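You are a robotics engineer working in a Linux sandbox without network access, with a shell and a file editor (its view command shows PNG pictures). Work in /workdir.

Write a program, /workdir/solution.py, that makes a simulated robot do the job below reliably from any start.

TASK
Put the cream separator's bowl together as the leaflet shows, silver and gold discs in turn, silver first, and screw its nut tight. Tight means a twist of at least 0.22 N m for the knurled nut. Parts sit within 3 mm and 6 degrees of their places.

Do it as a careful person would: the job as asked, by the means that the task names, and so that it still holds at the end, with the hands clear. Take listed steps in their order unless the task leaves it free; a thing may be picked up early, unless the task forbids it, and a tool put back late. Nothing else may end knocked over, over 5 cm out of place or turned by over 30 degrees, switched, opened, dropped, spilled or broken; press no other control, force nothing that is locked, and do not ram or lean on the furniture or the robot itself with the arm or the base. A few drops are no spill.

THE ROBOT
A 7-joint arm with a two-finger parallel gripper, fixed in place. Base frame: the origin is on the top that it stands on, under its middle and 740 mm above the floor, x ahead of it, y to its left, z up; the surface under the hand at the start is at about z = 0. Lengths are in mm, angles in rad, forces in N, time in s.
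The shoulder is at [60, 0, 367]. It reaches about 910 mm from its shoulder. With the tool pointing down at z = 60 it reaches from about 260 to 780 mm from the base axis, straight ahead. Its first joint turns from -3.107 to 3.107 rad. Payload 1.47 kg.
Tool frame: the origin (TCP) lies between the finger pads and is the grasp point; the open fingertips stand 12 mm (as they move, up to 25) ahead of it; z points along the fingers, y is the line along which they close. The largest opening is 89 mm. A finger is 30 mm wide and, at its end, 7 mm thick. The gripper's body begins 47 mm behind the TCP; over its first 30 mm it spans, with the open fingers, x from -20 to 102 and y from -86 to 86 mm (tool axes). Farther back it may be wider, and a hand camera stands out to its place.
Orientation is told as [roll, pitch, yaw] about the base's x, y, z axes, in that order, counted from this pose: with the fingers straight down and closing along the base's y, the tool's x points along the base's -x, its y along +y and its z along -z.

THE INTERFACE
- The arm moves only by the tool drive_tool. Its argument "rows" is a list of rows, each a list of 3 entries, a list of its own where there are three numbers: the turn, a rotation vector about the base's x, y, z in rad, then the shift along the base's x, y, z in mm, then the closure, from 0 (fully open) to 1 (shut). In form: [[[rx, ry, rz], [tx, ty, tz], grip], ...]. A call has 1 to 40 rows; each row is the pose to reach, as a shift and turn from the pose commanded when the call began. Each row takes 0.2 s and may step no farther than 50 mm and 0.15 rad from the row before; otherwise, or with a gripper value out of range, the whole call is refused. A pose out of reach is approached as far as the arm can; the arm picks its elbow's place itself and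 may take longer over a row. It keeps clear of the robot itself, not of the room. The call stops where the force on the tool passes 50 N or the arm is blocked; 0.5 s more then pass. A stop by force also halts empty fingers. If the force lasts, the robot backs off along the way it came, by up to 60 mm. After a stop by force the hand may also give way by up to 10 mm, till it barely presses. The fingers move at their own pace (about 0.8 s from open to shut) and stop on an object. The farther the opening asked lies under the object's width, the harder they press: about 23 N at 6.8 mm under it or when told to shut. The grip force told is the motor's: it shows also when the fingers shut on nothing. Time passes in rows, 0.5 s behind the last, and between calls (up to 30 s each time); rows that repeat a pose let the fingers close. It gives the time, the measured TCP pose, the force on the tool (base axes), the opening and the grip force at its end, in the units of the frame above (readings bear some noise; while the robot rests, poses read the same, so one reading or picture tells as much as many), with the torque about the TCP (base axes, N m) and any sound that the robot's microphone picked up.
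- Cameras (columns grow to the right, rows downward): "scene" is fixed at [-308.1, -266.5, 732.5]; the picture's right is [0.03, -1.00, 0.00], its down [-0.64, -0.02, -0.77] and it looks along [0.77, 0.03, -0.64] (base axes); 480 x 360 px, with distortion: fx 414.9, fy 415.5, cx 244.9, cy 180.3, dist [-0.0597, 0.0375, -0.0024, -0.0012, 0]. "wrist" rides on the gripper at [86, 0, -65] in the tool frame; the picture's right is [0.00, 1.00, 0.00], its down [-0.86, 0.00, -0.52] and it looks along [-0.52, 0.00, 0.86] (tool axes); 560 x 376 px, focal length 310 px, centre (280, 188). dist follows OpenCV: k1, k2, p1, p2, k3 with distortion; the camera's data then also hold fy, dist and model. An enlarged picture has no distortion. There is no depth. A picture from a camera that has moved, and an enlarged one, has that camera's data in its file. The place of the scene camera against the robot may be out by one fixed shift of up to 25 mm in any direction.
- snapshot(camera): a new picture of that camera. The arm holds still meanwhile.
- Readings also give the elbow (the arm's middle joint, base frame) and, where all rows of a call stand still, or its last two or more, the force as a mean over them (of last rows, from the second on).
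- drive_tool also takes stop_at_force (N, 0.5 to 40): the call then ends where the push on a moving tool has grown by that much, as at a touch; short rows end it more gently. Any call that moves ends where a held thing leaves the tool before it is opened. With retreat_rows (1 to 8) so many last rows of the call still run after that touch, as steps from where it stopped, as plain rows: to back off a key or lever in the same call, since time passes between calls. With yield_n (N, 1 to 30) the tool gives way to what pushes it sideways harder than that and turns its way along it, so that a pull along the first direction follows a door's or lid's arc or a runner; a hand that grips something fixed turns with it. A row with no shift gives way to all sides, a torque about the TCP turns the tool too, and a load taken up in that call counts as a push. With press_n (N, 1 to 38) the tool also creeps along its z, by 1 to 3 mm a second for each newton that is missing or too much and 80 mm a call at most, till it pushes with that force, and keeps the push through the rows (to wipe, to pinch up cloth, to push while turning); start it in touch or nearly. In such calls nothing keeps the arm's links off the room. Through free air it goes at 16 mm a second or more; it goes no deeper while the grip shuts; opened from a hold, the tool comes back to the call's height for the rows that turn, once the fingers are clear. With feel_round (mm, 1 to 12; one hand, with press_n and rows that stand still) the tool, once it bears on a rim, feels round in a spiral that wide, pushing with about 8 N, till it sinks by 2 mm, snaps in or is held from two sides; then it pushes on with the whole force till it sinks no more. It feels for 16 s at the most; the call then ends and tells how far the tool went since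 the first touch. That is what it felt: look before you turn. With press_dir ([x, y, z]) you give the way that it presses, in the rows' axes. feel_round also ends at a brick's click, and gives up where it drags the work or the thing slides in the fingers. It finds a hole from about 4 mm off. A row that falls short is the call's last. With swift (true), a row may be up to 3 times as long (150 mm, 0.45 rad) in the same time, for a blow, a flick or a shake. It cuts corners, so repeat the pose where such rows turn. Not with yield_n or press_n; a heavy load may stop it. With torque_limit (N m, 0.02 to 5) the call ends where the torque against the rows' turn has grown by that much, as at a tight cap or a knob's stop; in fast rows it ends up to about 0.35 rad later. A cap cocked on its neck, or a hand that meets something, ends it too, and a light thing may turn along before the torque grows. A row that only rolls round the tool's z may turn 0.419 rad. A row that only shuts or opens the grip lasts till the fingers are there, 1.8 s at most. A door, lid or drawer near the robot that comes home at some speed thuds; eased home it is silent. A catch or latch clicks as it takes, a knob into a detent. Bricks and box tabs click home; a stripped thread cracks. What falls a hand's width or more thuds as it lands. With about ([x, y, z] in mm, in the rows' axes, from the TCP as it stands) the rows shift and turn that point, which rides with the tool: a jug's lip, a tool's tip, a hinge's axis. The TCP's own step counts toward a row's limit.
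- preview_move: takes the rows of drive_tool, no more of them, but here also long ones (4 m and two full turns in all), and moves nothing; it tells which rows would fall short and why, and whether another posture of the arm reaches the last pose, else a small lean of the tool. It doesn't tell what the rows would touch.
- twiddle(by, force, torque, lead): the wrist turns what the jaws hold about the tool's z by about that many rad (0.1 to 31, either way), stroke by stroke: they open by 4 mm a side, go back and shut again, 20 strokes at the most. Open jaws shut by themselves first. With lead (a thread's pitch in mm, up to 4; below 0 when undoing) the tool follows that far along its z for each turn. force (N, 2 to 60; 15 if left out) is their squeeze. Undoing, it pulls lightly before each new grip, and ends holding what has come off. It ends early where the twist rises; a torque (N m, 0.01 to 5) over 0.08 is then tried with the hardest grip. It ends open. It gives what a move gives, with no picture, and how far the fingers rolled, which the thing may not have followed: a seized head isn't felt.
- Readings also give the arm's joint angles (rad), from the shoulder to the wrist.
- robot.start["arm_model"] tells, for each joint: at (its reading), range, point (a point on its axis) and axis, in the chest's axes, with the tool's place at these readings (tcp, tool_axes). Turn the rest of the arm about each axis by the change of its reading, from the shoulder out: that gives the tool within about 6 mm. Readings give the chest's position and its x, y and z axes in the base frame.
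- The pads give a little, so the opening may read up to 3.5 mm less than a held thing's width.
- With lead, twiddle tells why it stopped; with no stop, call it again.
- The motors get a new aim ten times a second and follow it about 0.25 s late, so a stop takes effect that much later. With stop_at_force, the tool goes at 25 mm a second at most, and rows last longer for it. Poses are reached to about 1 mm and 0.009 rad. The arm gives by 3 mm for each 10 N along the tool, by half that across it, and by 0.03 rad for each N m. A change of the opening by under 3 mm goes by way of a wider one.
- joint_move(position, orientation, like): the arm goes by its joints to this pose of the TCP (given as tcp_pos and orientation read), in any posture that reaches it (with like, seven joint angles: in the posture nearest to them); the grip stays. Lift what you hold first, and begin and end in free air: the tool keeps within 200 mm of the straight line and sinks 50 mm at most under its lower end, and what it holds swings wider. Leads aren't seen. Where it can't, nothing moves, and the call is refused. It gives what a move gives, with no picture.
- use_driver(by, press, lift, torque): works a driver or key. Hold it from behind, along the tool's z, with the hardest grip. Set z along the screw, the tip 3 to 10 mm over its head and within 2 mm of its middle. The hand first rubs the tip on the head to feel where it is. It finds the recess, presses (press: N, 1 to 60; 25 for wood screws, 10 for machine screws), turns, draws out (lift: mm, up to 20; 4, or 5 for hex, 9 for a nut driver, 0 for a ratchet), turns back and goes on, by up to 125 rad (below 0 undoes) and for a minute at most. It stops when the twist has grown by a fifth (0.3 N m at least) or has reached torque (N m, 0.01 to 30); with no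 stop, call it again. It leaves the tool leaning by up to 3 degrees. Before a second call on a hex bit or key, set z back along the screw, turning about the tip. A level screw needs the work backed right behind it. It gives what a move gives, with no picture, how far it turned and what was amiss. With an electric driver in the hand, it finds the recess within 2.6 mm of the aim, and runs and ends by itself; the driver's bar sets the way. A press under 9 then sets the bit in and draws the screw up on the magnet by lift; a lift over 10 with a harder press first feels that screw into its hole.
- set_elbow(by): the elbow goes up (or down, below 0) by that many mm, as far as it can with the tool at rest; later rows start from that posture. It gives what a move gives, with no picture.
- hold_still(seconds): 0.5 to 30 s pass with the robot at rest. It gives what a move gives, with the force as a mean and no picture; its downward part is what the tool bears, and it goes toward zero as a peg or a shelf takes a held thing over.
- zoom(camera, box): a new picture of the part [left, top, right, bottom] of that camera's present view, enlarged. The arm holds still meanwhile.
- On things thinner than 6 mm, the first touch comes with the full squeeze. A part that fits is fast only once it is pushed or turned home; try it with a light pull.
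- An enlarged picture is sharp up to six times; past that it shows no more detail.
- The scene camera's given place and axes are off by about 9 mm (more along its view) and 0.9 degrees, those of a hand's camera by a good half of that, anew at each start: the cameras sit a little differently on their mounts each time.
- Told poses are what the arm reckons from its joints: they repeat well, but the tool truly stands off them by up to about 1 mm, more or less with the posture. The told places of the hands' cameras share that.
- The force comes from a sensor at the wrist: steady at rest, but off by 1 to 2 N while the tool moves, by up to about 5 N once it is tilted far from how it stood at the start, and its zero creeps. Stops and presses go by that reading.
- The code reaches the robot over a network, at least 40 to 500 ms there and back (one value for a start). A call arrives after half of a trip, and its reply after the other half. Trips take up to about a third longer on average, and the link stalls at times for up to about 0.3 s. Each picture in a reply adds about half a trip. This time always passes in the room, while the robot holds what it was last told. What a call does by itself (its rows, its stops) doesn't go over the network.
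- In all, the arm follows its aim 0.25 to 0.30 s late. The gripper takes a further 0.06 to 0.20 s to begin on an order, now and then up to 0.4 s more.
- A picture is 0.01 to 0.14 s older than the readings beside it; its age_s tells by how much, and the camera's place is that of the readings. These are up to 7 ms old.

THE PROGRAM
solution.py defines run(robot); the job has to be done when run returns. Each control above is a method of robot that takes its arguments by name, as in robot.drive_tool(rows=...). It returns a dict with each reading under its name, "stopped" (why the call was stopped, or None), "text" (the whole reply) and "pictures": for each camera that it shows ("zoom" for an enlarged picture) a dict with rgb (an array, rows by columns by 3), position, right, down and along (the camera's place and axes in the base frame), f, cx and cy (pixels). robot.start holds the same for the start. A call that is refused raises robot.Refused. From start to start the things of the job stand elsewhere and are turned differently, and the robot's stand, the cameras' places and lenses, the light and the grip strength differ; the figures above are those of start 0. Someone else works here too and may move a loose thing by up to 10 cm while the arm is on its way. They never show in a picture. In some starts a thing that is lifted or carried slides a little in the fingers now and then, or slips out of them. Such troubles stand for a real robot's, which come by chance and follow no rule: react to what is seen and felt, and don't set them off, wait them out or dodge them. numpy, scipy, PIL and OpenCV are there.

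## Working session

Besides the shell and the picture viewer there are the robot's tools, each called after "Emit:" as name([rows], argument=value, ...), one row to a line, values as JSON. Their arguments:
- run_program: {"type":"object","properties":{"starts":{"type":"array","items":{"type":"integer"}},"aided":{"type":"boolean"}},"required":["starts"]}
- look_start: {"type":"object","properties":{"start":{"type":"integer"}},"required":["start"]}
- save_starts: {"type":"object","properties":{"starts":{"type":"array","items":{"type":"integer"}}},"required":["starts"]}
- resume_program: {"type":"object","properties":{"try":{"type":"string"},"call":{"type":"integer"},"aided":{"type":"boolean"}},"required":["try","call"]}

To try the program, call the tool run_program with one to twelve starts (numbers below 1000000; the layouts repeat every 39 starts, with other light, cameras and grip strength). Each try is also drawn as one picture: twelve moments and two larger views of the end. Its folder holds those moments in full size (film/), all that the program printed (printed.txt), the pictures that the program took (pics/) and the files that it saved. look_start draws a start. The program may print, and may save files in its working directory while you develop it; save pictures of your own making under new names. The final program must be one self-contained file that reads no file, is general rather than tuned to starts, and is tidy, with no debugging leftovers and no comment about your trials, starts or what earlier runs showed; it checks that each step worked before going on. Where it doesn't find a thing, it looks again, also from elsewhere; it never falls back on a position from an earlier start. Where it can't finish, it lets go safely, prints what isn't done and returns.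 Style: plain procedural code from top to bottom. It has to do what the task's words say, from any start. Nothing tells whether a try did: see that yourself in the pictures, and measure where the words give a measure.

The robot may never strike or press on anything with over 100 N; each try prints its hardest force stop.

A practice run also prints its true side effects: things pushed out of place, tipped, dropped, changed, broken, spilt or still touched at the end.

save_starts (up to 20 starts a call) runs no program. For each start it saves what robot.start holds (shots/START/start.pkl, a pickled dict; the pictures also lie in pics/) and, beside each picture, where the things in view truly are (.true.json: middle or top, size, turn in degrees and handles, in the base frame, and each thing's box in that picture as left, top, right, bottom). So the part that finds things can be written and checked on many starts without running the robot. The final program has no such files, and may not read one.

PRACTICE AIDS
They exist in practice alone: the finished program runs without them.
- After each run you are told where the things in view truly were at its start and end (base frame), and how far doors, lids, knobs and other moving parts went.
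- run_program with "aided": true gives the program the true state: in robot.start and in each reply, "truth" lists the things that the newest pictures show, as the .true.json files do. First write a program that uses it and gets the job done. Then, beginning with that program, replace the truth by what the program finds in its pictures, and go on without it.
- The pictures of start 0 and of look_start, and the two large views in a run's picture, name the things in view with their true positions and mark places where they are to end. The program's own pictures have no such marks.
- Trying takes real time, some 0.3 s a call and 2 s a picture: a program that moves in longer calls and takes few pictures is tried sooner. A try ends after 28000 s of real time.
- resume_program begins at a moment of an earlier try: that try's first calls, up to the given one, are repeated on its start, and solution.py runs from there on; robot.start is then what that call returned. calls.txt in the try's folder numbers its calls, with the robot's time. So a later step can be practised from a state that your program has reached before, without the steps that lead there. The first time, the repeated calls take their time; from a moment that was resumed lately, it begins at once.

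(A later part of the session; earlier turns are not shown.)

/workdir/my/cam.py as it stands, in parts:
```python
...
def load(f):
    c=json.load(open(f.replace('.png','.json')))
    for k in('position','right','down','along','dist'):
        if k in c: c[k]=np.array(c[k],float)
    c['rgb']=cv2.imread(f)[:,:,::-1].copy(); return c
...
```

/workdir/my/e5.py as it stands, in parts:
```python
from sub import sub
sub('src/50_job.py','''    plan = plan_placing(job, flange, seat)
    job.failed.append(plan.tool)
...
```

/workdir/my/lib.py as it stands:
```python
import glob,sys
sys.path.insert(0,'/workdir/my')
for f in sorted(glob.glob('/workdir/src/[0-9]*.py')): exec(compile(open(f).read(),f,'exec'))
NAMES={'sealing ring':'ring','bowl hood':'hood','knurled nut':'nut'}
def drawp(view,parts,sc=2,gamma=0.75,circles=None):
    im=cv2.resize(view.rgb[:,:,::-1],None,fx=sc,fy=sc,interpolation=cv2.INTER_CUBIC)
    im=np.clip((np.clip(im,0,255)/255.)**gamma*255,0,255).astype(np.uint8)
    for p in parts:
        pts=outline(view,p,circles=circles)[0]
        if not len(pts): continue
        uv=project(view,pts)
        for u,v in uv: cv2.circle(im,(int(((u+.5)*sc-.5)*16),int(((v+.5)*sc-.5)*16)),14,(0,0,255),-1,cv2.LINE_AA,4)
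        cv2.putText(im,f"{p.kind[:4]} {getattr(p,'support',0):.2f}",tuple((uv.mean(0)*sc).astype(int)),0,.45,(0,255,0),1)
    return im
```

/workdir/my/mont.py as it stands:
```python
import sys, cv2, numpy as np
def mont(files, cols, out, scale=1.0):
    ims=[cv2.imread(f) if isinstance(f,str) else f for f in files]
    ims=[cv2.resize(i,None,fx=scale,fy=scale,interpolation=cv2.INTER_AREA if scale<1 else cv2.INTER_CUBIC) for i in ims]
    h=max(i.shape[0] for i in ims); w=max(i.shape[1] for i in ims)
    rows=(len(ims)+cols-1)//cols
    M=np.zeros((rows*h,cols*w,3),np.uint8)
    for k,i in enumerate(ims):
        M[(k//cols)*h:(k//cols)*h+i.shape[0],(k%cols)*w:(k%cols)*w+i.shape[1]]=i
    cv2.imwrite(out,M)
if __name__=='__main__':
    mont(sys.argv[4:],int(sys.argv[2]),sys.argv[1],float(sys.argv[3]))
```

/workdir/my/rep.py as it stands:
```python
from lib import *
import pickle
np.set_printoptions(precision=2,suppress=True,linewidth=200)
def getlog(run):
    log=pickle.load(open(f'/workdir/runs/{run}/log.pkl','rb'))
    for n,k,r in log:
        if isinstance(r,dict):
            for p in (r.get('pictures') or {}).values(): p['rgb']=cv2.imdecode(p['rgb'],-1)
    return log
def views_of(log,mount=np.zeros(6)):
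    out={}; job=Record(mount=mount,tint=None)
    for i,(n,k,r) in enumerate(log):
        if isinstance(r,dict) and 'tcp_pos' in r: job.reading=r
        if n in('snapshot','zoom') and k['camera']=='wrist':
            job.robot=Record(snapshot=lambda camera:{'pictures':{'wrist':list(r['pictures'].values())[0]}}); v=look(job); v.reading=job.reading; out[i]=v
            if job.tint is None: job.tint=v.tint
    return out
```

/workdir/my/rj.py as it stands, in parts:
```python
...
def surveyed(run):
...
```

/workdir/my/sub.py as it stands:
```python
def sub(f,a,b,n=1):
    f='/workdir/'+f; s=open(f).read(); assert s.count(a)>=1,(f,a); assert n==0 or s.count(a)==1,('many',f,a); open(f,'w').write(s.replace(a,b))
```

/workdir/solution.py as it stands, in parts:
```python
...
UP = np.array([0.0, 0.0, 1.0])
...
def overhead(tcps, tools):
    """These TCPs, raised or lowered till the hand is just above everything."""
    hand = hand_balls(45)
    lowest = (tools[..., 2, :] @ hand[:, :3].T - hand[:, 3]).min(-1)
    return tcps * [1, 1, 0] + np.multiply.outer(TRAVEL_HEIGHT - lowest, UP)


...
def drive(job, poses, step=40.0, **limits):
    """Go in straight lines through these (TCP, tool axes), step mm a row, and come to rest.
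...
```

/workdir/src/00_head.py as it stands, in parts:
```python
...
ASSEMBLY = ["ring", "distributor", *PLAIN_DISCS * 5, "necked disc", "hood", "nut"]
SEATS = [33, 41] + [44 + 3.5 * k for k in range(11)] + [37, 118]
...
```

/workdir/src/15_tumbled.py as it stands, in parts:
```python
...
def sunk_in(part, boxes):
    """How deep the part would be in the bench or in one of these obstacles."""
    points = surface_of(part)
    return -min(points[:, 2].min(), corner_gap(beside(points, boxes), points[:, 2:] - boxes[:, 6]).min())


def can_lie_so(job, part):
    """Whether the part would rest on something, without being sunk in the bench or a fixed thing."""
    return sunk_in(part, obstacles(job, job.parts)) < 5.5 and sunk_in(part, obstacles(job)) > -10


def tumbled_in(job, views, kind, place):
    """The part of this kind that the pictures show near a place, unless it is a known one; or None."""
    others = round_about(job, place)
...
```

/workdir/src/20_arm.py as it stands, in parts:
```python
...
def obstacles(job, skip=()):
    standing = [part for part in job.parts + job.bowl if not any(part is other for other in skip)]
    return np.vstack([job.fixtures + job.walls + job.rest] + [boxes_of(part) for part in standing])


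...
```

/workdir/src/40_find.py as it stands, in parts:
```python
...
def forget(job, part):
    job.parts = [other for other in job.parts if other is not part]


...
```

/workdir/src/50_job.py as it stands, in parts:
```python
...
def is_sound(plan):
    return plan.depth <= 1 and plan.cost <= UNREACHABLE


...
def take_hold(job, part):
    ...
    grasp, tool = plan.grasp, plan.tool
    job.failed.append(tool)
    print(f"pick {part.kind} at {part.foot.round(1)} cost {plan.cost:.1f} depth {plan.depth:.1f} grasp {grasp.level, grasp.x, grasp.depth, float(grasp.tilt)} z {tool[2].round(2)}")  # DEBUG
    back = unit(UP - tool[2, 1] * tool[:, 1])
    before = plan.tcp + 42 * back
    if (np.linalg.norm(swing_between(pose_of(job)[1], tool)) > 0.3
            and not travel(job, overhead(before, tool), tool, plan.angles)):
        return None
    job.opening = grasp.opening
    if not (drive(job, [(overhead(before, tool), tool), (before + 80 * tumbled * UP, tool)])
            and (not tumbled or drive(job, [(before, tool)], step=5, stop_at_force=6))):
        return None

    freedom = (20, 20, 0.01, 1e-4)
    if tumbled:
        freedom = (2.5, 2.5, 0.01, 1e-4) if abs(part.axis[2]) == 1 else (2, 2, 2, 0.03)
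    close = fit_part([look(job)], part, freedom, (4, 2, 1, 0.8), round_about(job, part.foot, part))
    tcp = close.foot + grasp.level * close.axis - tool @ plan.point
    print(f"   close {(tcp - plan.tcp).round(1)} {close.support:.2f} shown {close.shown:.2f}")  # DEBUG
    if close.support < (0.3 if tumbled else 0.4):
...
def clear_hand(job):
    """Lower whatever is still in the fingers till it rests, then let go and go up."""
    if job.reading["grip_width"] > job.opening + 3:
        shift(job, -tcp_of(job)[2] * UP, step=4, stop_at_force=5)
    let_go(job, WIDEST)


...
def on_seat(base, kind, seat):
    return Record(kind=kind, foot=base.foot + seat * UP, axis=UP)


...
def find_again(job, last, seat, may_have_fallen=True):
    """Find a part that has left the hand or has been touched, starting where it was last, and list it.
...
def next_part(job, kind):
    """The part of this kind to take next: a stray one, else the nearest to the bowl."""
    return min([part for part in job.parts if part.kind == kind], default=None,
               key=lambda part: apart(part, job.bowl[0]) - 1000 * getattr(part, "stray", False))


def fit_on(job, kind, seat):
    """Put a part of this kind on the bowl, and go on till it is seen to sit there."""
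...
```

View /workdir/my/m1.png

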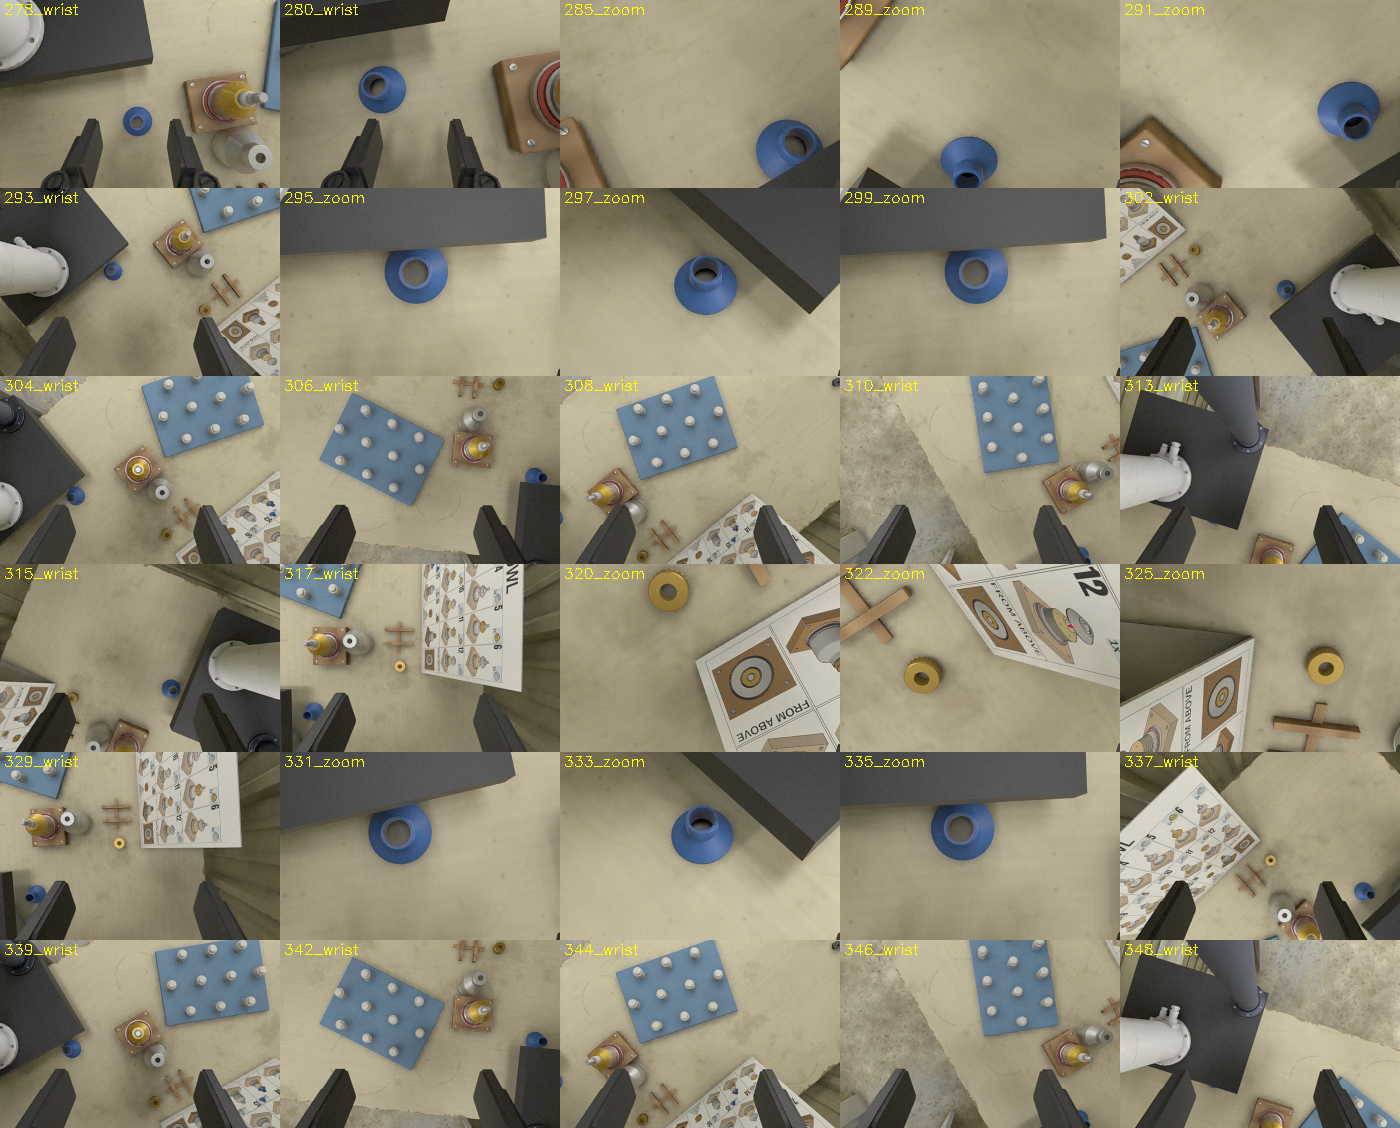

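```bash
cd /workdir/my; python - <<'E'
from sub import sub
sub('src/15_tumbled.py','''    """Whether the part would rest on something, without being sunk in the bench or a fixed thing."""
    return sunk_in(part, obstacles(job, job.parts)) < 5.5 and sunk_in(part, obstacles(job)) > -10
''','''    """Whether the part would rest on something, without being sunk in the bench or a fixed thing.

    The first obstacle, the robot's plate, hangs over the bench, so a part may lie under it.
    """
    return sunk_in(part, obstacles(job, job.parts)[1:]) < 5.5 and sunk_in(part, obstacles(job)) > -10
''')
E
cd /workdir; sh mk.sh; cat my/rj.py | head -40
```

```text
from replay import *
from mont import mont
import lib
def surveyed(run):
    log=getlog(run); f=Fake(log)
    job = new_job(f)
    views=[]; ld=lib.look_down
    def look_down2(job,*a):
        i=[k for k in range(f.i+1,len(log)) if log[k][0]=='snapshot'][0]
        job.reading=log[i-1][2]; f.i=i-1; views.append(look(job)); return views[-1]
    lib.look_down=look_down2
    try: lib.survey(job)
    finally: lib.look_down=ld
    return log,job,views
def plan(job,views,pts=(),sc=1.0):
    tot=0;n=0
    for v in views:
        uv=project(v,GROUND); c=sample(v.clear,uv)[...,None]>.99; tot=tot+sample(v.rgb,uv)*c; n=n+c
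    im=np.clip((tot/np.maximum(n,1))[:,:,::-1]*1.2,0,255).astype(np.uint8)
    im[abs(job.leaflet)<3]=(0,0,255); im[(abs(beside(GROUND,np.array(job.fixtures+job.walls+job.rest)))<1.5).any(-1)]=(0,255,0); im[abs(beyond_area(job,GROUND))<1.5]=(255,0,255)
    for s in free_spots(job): cv2.circle(im,tuple(((s[:2]-WORKSPACE[0])/CELL).astype(int)),4,(255,255,0),-1)
    for p,r in pts: cv2.circle(im,tuple(((p[:2]-WORKSPACE[0])/CELL).astype(int)),int(r/CELL),(0,255,255),1)
    return im[::-1].copy()
```

Emit:
run_program(starts=[2031,2035])

```text
start 2031: the program ran to its end; ended at 611 s after 301 calls; force stops 0; side effects: none; picture: runs/036_start2031/film.png
truly, at the start (base frame, mm): silver disc middle [211.0, 666.0, 32.0], turned -111.0 degrees; gold disc middle [148.0, 739.0, 32.0], turned -111.0 degrees; silver disc middle [115.0, 655.0, 32.0], turned -111.0 degrees; gold disc middle [306.0, 677.0, 32.0], turned -111.0 degrees; silver disc middle [241.0, 509.0, 32.0], turned -111.0 degrees; gold disc middle [243.0, 750.0, 32.0], turned -111.0 degrees; silver disc middle [82.0, 571.0, 32.0], turned -111.0 degrees; gold disc middle [178.0, 582.0, 32.0], turned -111.0 degrees; silver disc middle [145.0, 498.0, 32.0], turned -111.0 degrees; gold disc middle [273.0, 593.0, 32.0], turned -111.0 degrees; sealing ring middle [433.0, 370.0, 14.0], turned -92.0 degrees; distributor middle [433.0, 199.0, 31.0], turned 50.0 degrees; necked disc middle [232.0, 175.0, 17.0], turned 87.0 degrees; bowl hood middle [309.0, 349.0, 41.0], turned -50.0 degrees; knurled nut middle [437.0, 275.0, 7.0], turned -2.0 degrees
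truly, at the end (base frame, mm): sealing ring middle [220.0, 340.0, 35.0], turned -49.0 degrees; bowl hood middle [221.0, 340.0, 77.0], turned -50.0 degrees; knurled nut middle [220.0, 340.0, 125.0], turned 28.0 degrees; ring rest middle [432.0, 370.0, 6.0], turned -92.0 degrees; drying board middle [194.0, 624.0, 22.0], turned -111.0 degrees; separator leaflet middle [602.0, 465.0, 133.0], turned -90.0 degrees
[299] The bowl is together and its nut is tight.

start 2035: the program ran to its end; ended at 876 s after 422 calls; force stops 0; side effects: none; picture: runs/036_start2035/film.png
truly, at the start (base frame, mm): silver disc middle [728.0, 112.0, 32.0], turned -169.0 degrees; gold disc middle [756.0, 204.0, 32.0], turned -169.0 degrees; silver disc middle [667.0, 187.0, 32.0], turned -169.0 degrees; gold disc middle [788.0, 37.0, 32.0], turned -169.0 degrees; silver disc middle [611.0, 3.0, 32.0], turned -169.0 degrees; gold disc middle [816.0, 129.0, 32.0], turned -169.0 degrees; silver disc middle [579.0, 170.0, 32.0], turned -169.0 degrees; gold disc middle [639.0, 95.0, 32.0], turned -169.0 degrees; silver disc middle [551.0, 78.0, 32.0], turned -169.0 degrees; gold disc middle [699.0, 20.0, 32.0], turned -169.0 degrees; sealing ring middle [399.0, -74.0, 14.0], turned -177.0 degrees; distributor middle [233.0, -93.0, 31.0], turned 96.0 degrees; necked disc middle [231.0, 96.0, 17.0], turned 140.0 degrees; bowl hood middle [361.0, 35.0, 41.0], turned 179.0 degrees; knurled nut middle [637.0, -93.0, 7.0], turned 96.0 degrees; separator leaflet middle [503.0, -254.0, 133.0], turned -179.0 degrees
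truly, at the end (base frame, mm): sealing ring middle [391.0, 130.0, 35.0], turned -103.0 degrees; bowl hood middle [390.0, 129.0, 77.0], turned 173.0 degrees; knurled nut middle [390.0, 130.0, 125.0], turned -136.0 degrees; ring rest middle [399.0, -75.0, 6.0], turned -176.0 degrees; drying board middle [683.0, 103.0, 22.0], turned -169.0 degrees; separator leaflet middle [503.0, -254.0, 133.0], turned -179.0 degrees
[420] The bowl is together and its nut is tight.
```

```bash
cd /workdir/my; python sumr.py 036_start2035 | cut -c1-175; cat ../mkx.sh; cat dev.py | head -40; head -20 replay.py; grep -n "" lib.py | head -3
```

```text
== 036_start2035 [10] mount [-5.1 -2.6  9.4  3.9 11.2  0.5] base [390.  131.7   0. ] 15 [-0.  -0.6  1.4 -1.1  0.8 -2.
   [33] pick distributor at [235.1 -92.3   0. ] cost 4.0 depth 0.
   [35]    close [-0.1 -0.1 -0. ] 0.49 shown 1.00
   [40] LEFT distributor [325.  79. 143.] 0.0 stopped in row 7: the held thing left the tool; the commanded pose is now the measured one
   [40] The distributor has slipped out of the fingers; looking for it.
   [48]    examine distributor [325.  79.  32.] (array([367.9,  42.2,  45.9]), array([ 0.23,  0.43, -0.87]), 0.32)
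   [56]    examine distributor [267. -38.  32.] (array([262. , -47.8,  30.8]), array([0., 0., 1.]), 0.75)
   [77] pick silver disc at [551.3  79.9  24.2] cost 3.9 depth 0.
   [92]    seat [-0.6  0.8  6.4] tilt [-0.011 -0.035] 0.79
   [267] pick necked disc at [231.3  97.9   0. ] cost 4.0 depth 0
   [273] LEFT necked disc [231.  98. 142.] 21.1 None
   [273] The necked disc has slipped out of the fingers; looking for it.
   [284]    examine necked disc [231.  98.  27.] None
   [295]    examine necked disc [251.  19.  27.] (array([250.1,  23.2,  19.8]), array([-0.22,  0.89, -0.4 ]), 0.72)
   [298] pick necked disc at [253.8   8.   28.3] cost 8.4 depth 0
   [308]    held moved [ 5.   0.3 -3.3] tilt [-0.001  0.003  0.001] 0.71
   [308] set down at [260. 270.   0.] cost 8.0 z [-0.55  0.   -0.83] axis [-0.28 -0.14  0.95]
   [310]    lowest 6.3 w 58.4 stopped in row 12: the force on the tool changed 
   [310] LEFT necked disc [265. 272.  16.] 58.4 stopped in row 12: the force on the tool changed by as much as was asked; the commanded pose now lies on the row's line, as f
   [319]    examine necked disc [260. 269.  27.] (array([261.1, 267.6,  18.1]), array([0., 0., 1.]), 0.89)
   [341] pick hood at [361.7  36.5   0. ] cost 1.8 depth 0.0 gras
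   [343]    close [ 0.1  0.3 -0. ] 0.33 shown 0.54
   [343] The hood was not gripped; looking again.
   [352]    examine hood [362.  36.  47.] (array([361.6,  35.8,  41.6]), array([-0.  ,  0.01,  1.  ]), 0.65)
   [373] pick nut at [637.4 -92.    0. ] cost 0.1 depth 0.0 grasp
   [380] LEFT nut [480.  22. 142.] 0.0 stopped in row 7: the held thing left the tool; the commanded pose is now the measured one
   [380] The nut has slipped out of the fingers; looking for it.
   [389]    examine nut [480.  22.  24.] None
   [397]    examine nut [594. -60.  20.] (array([596.3, -61.6,   8.7]), array([-0.01, -0.  , -1.  ]), 0.98)
   OK
cd /workdir; cat src/[0-9]*.py my/exp_$1.py my/dev.py > solution.py; python3 -m py_compile solution.py


import pickle as _pickle, time as _time
class _Log:
    def __init__(s, robot):
        s.robot, s.start, s.Refused, s.log = robot, robot.start, robot.Refused, [('start', {}, robot.start)]
    def __getattr__(s, name):
        def call(**k):
            try: r = getattr(s.robot, name)(**k)
            except s.robot.Refused as e:
                s.log.append((name, k, str(e))); print('REFUSED', name, str(e)[:200]); raise
            s.log.append((name, k, r)); return r
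        return call
_run = run
def run(robot):
    logged = _Log(robot)
    import builtins, io
    out = io.StringIO(); real = builtins.print
    builtins.print = lambda *a, **k: real(f'[{len(logged.log)-1}]', *a, file=out)
    try: _run(logged)
    except Exception as e:
        import traceback
        out.write(traceback.format_exc()); real('FAILED', repr(e))
    finally:
        builtins.print = real; open('out.txt', 'w').write(out.getvalue()); real(out.getvalue().splitlines()[-1])
        for name, k, r in logged.log:
            if isinstance(r, dict) and r.get('pictures'):
                for p in r['pictures'].values(): p['rgb'] = cv2.imencode('.png', np.asarray(p['rgb']))[1]
        _pickle.dump(logged.log, open('log.pkl', 'wb'))
"""Replay a logged try offline (open loop) with hooks on fit_part."""
import lib
from rep import *
G=lib.__dict__
class End(Exception): pass
class Fake:
    def __init__(s,log): s.log,s.i,s.start=log,0,log[0][2]
    class Refused(Exception): pass
    def __getattr__(s,name):
        def call(**k):
            s.i+=1
            if s.i>=len(s.log) or s.log[s.i][0]!=name: raise End(f'{s.i} {name}')
            r=s.log[s.i][2]
            if isinstance(r,str): raise s.Refused(r)
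            return r
        return call
def crop(v,parts,centre,mm,size=420,gamma=.8):
    c=project(v,centre); sc=size/(mm*v.f[0]/((centre-v.position)@v.axes[2])); h=size/2/sc
    A=np.float32([[sc,0,-(c[0]-h)*sc],[0,sc,-(c[1]-h)*sc]])
    im=cv2.warpAffine(v.rgb[:,:,::-1]*(.7+.3*v.clear[...,None]),A,(size,size),flags=cv2.INTER_CUBIC)
1:import glob,sys
2:sys.path.insert(0,'/workdir/my')
3:for f in sorted(glob.glob('/workdir/src/[0-9]*.py')): exec(compile(open(f).read(),f,'exec'))
```

View /workdir/runs/035_start2035/film.png

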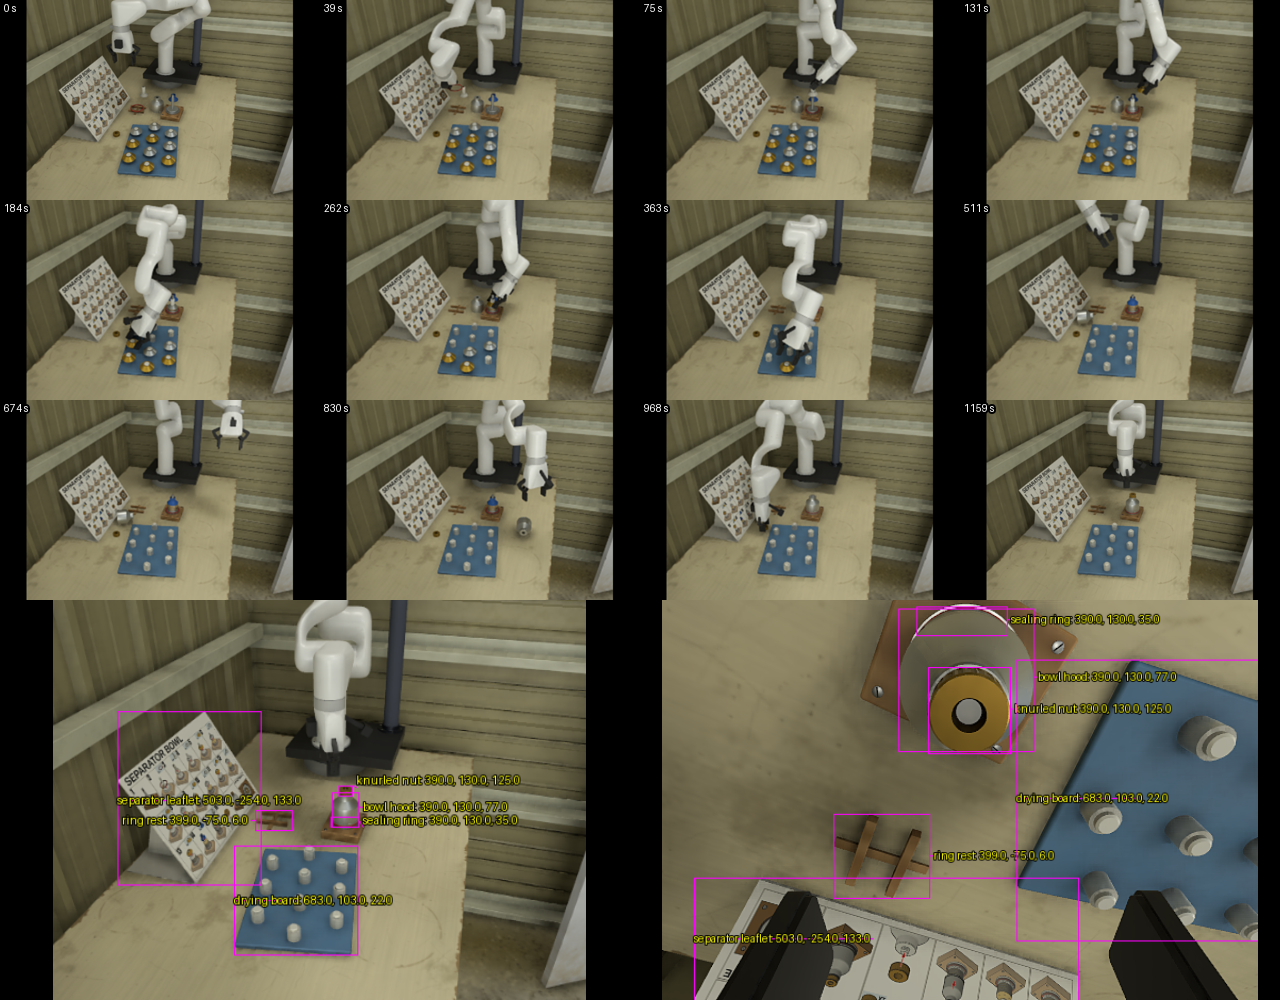

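```bash
cd /workdir/my; python - <<'E'
from rj import *
import pickle
log,job,views=surveyed('036_start2031')
keep={k:v for k,v in vars(job).items() if k not in('robot','reading')}
def strip(p): return Record(kind=p.kind,foot=p.foot,axis=p.axis)
keep['parts']=[strip(p) for p in job.parts if p.kind in('necked disc','hood','nut')]
keep['bowl']=[strip(job.bowl[0])]
pickle.dump(keep,open('/workdir/my/job2031.pkl','wb'))
print([(p.kind,p.foot.round()) for p in keep['parts']])
E
cat > exp_plate.py <<'E'


def run(robot):
    import pickle
    job = Record(**pickle.load(open('/workdir/my/job2031.pkl', 'rb')), robot=robot, reading=robot.start)
    for kind, seat in list(zip(ASSEMBLY, SEATS))[:12]:
        job.bowl.append(on_seat(job.bowl[0], kind, seat))
    for kind, seat in list(zip(ASSEMBLY, SEATS))[12:]:
        fit_on(job, kind, seat)
        job.bowl.append(on_seat(job.bowl[0], kind, seat))
    clear_hand(job)
    print('The bowl is together')
E
cd /workdir; sh mkx.sh plate
```

```text
[('nut', array([438., 276.,   0.])), ('hood', array([309., 351.,   0.])), ('necked disc', array([232., 176.,   0.]))]
```

Emit:
resume_program(try="035_start2031", call=246)

```text
start 2031: the program ran to its end; ended at 679 s after 89 calls; force stops 0; side effects: none; picture: runs/037_start2031/film.png
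truly, at the start (base frame, mm): silver disc middle [211.0, 666.0, 32.0], turned -111.0 degrees; gold disc middle [148.0, 739.0, 32.0], turned -111.0 degrees; silver disc middle [115.0, 655.0, 32.0], turned -111.0 degrees; gold disc middle [306.0, 677.0, 32.0], turned -111.0 degrees; silver disc middle [241.0, 509.0, 32.0], turned -111.0 degrees; gold disc middle [243.0, 750.0, 32.0], turned -111.0 degrees; silver disc middle [82.0, 571.0, 32.0], turned -111.0 degrees; gold disc middle [178.0, 582.0, 32.0], turned -111.0 degrees; silver disc middle [145.0, 498.0, 32.0], turned -111.0 degrees; gold disc middle [273.0, 593.0, 32.0], turned -111.0 degrees; sealing ring middle [433.0, 370.0, 14.0], turned -92.0 degrees; distributor middle [433.0, 199.0, 31.0], turned 50.0 degrees; necked disc middle [232.0, 175.0, 17.0], turned 87.0 degrees; bowl hood middle [309.0, 349.0, 41.0], turned -50.0 degrees; knurled nut middle [437.0, 275.0, 7.0], turned -2.0 degrees
truly, at the end (base frame, mm): sealing ring middle [221.0, 340.0, 35.0], turned -52.0 degrees; bowl hood middle [220.0, 340.0, 77.0], turned -29.0 degrees; knurled nut middle [220.0, 340.0, 125.0], turned 36.0 degrees; ring rest middle [432.0, 370.0, 6.0], turned -92.0 degrees; drying board middle [194.0, 624.0, 22.0], turned -111.0 degrees; separator leaflet middle [602.0, 465.0, 133.0], turned -90.0 degrees
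[89] The bowl is together
```

```bash
cd /workdir; head -32 runs/037_start2031/out.txt | cut -c1-150
```

```text
[3]    doubtful necked disc [232. 176.   0.] 0.0
[3]    found necked disc [156. 127.  -2.] 0.86
[3] The necked disc was not gripped; looking again.
[7] pick necked disc at [155.2 128.    0. ] cost 20.5 depth 0.0 grasp (31, -10, 3, -0.4) z [-0.39 -0.   -0.92]
[9]    close [-0.2  0.1 -0. ] 0.85 shown 0.80
[11]    short -0.4 width 28.4 F [0.9, 0.3, 0.1]
[16]    held moved [ 1.6 -0.5 -1.5] tilt [ 0.016 -0.021 -0.006] 1.00
[16] set down at [290. 150.   0.] cost 0.0 z [-0.39 -0.   -0.92] axis [0.01 0.03 1.  ]
[18]    lowest 0.2 w 28.4 stopped in row 13: the force on the tool changed 
[18] LEFT necked disc [290. 150.   1.] 28.4 stopped in row 13: the force on the tool changed by as much as was asked; the commanded pose now lies on t
[27]    examine necked disc [291. 151.  27.] (array([290.1, 149.6,  18.4]), array([-0.,  0.,  1.]), 0.89)
[30] pick necked disc at [290.  150.6   0. ] cost 3.0 depth 0.0 grasp (30, -4, 7, 0.66) z [ 0.61  0.   -0.79]
[32]    close [ 0.1 -0.1 -0. ] 0.82 shown 1.00
[34]    short -0.1 width 28.0 F [1.3, 0.8, -0.2]
[38]    held moved [-0.3 -1.   0.4] tilt [0.004 0.004 0.003] 0.95
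[39]    spindle [-0.5  0.1  0. ] 0.93
[42]    reached 78.0 of 77.5 F [1.0, -0.1, 1.9] w 28.0 
[45]    seat [-1.2  0.2 -0.8] tilt [-0.004  0.001] 0.87
[49] pick hood at [310.1 350.2   0. ] cost 1.8 depth 0.0 grasp (76.5, -4, 7, 0.66) z [ 0.61  0.   -0.79]
[51]    close [-0.   0.3 -0. ] 0.72 shown 0.54
[53]    short 0.5 width 37.2 F [1.2, 0.8, 2.5]
[57]    held moved [ 1.8 -0.6  2. ] tilt [-0.032 -0.    -0.024] 0.91
[58]    spindle [-0.5 -0.3  0. ] 0.91
[61]    reached 36.1 of 35.5 F [1.0, 0.5, 1.9] w 37.2 
[64]    seat [-0.4  0.3 -2.5] tilt [ 0.002 -0.004] 0.91
[67] pick nut at [436.4 275.6   0. ] cost 0.9 depth 0.0 grasp (9, 0, 5.5, 0.0) z [ 0.  0. -1.]
[69]    close [-0.3 -0.3  0. ] 0.72 shown 1.00
[71]    short 0.3 width 33.2 F [1.1, 0.1, 0.6]
[75]    held moved [ 1.5 -1.2 -1.6] tilt [-0.018  0.011  0.   ] 0.73
[76]    spindle [-1.2 -0.4  0. ] 0.25
[80]    nut on [219.9, 339.8, 152.8] [220.1 341.8 127.1] [-2.9, 0.4, 5.3] 32.4 
[81]    pull [219.9, 339.8, 152.8] [-0.2, 1.1, 0.3] stopped in row 5: the force on the tool changed by as much a
```

```bash
cd /workdir/my; python - <<'E'
s=open('exp_plate.py').read()
s=s.replace("""    for kind, seat in list(zip(ASSEMBLY, SEATS))[12:]:""","""    part = next_part(job, 'necked disc')
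    forget(job, part)
    find_again(job, part, SEATS[12])
    for kind, seat in list(zip(ASSEMBLY, SEATS))[12:13]:""")
open('exp_plate.py','w').write(s)
E
cd /workdir; sh mkx.sh plate
```

```text
(no output)
```

Emit:
resume_program(try="035_start2031", call=246)

```text
start 2031: the program ran to its end; ended at 508 s after 58 calls; force stops 0; side effects: none; picture: runs/038_start2031/film.png
truly, at the start (base frame, mm): silver disc middle [211.0, 666.0, 32.0], turned -111.0 degrees; gold disc middle [148.0, 739.0, 32.0], turned -111.0 degrees; silver disc middle [115.0, 655.0, 32.0], turned -111.0 degrees; gold disc middle [306.0, 677.0, 32.0], turned -111.0 degrees; silver disc middle [241.0, 509.0, 32.0], turned -111.0 degrees; gold disc middle [243.0, 750.0, 32.0], turned -111.0 degrees; silver disc middle [82.0, 571.0, 32.0], turned -111.0 degrees; gold disc middle [178.0, 582.0, 32.0], turned -111.0 degrees; silver disc middle [145.0, 498.0, 32.0], turned -111.0 degrees; gold disc middle [273.0, 593.0, 32.0], turned -111.0 degrees; sealing ring middle [433.0, 370.0, 14.0], turned -92.0 degrees; distributor middle [433.0, 199.0, 31.0], turned 50.0 degrees; necked disc middle [232.0, 175.0, 17.0], turned 87.0 degrees; bowl hood middle [309.0, 349.0, 41.0], turned -50.0 degrees; knurled nut middle [437.0, 275.0, 7.0], turned -2.0 degrees
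truly, at the end (base frame, mm): silver disc middle [221.0, 340.0, 73.0], turned -145.0 degrees; gold disc middle [220.0, 340.0, 76.0], turned -160.0 degrees; silver disc middle [220.0, 340.0, 80.0], turned -142.0 degrees; gold disc middle [220.0, 341.0, 69.0], turned -144.0 degrees; silver disc middle [220.0, 340.0, 52.0], turned -118.0 degrees; gold disc middle [219.0, 340.0, 83.0], turned -173.0 degrees; silver disc middle [220.0, 341.0, 66.0], turned -144.0 degrees; gold disc middle [220.0, 340.0, 56.0], turned -133.0 degrees; silver disc middle [220.0, 340.0, 59.0], turned -125.0 degrees; gold disc middle [220.0, 340.0, 62.0], turned -125.0 degrees; sealing ring middle [221.0, 340.0, 35.0], turned -52.0 degrees; distributor middle [220.0, 340.0, 72.0], turned 87.0 degrees; necked disc middle [220.0, 340.0, 95.0], turned 155.0 degrees; bowl hood middle [309.0, 349.0, 41.0], turned -50.0 degrees; knurled nut middle [437.0, 275.0, 7.0], turned -2.0 degrees; drying board middle [194.0, 624.0, 22.0], turned -111.0 degrees
[58] The bowl is together
```

```bash
cd /workdir; cat runs/038_start2031/out.txt | cut -c1-150
```

```text
[7]    examine necked disc [232. 176.  27.] None
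[15]    examine necked disc [166. 131.  27.] (array([156.6, 127. ,  15.8]), array([-0.  , -0.01,  1.  ]), 0.93)
[18] pick necked disc at [155.2 128.2   0. ] cost 20.5 depth 0.0 grasp (31, -10, 3, -0.4) z [-0.39  0.   -0.92]
[20]    close [-0.2 -0.1 -0. ] 0.82 shown 0.80
[22]    short -0.5 width 28.4 F [0.9, 0.6, -0.3]
[27]    held moved [ 1.  -0.7 -1. ] tilt [ 0.017  0.013 -0.007] 1.00
[27] set down at [290. 150.   0.] cost 0.0 z [-0.39  0.   -0.92] axis [ 0.02 -0.    1.  ]
[29]    lowest 0.1 w 28.4 stopped in row 14: the force on the tool changed 
[29] LEFT necked disc [291. 150.   1.] 28.4 stopped in row 14: the force on the tool changed by as much as was asked; the commanded pose now lies on t
[38]    examine necked disc [291. 150.  27.] (array([290.4, 149.4,  18.7]), array([-0.,  0.,  1.]), 0.91)
[41] pick necked disc at [290.6 150.3   0. ] cost 3.0 depth 0.0 grasp (30, -4, 7, 0.66) z [ 0.61  0.   -0.79]
[43]    close [-0.2 -0.3 -0. ] 0.78 shown 1.00
[45]    short -0.3 width 28.4 F [1.3, 0.4, 0.8]
[49]    held moved [ 0.  -0.9  0.2] tilt [0.002 0.009 0.002] 0.95
[50]    spindle [-0.6 -0.1  0. ] 0.94
[53]    reached 78.4 of 77.5 F [1.0, 0.1, 2.6] w 28.0 
[56]    seat [-1.6  0.4 -0.7] tilt [-0.003  0.002] 0.83
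[58] The bowl is together
```

```bash
cd /workdir/my; python - <<'E'
from sub import sub
sub('src/50_job.py','''    job.opening = grasp.opening
    if not (drive(job, [(overhead(before, tool), tool), (before + 80 * tumbled * UP, tool)])
            and (not tumbled or drive(job, [(before, tool)], step=5, stop_at_force=6))):
''','''    job.opening, wary = grasp.opening, tumbled or not is_sound(plan)
    if not (drive(job, [(overhead(before, tool), tool), (before + 80 * wary * UP, tool)])
            and (not wary or drive(job, [(before, tool)], step=5, stop_at_force=6))):
''')
E
cd /workdir; cp -r src my/src_v34; cat src/[0-9]*.py | grep -v '# DEBUG$' > solution.py; python -m py_compile solution.py && cp solution.py my/final_v2.py; diff my/final_v1.py solution.py; grep -c 'pickle\|DEBUG' solution.py
```

```text
502,503c502,506
<     """Whether the part would rest on something, without being sunk in the bench or a fixed thing."""
<     return sunk_in(part, obstacles(job, job.parts)) < 5.5 and sunk_in(part, obstacles(job)) > -10
---
>     """Whether the part would rest on something, without being sunk in the bench or a fixed thing.
> 
>     The first obstacle, the robot's plate, hangs over the bench, so a part may lie under it.
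>     """
>     return sunk_in(part, obstacles(job, job.parts)[1:]) < 5.5 and sunk_in(part, obstacles(job)) > -10
1307,1309c1310,1312
<     job.opening = grasp.opening
<     if not (drive(job, [(overhead(before, tool), tool), (before + 80 * tumbled * UP, tool)])
<             and (not tumbled or drive(job, [(before, tool)], step=5, stop_at_force=6))):
---
>     job.opening, wary = grasp.opening, tumbled or not is_sound(plan)
>     if not (drive(job, [(overhead(before, tool), tool), (before + 80 * wary * UP, tool)])
>             and (not wary or drive(job, [(before, tool)], step=5, stop_at_force=6))):
0
```

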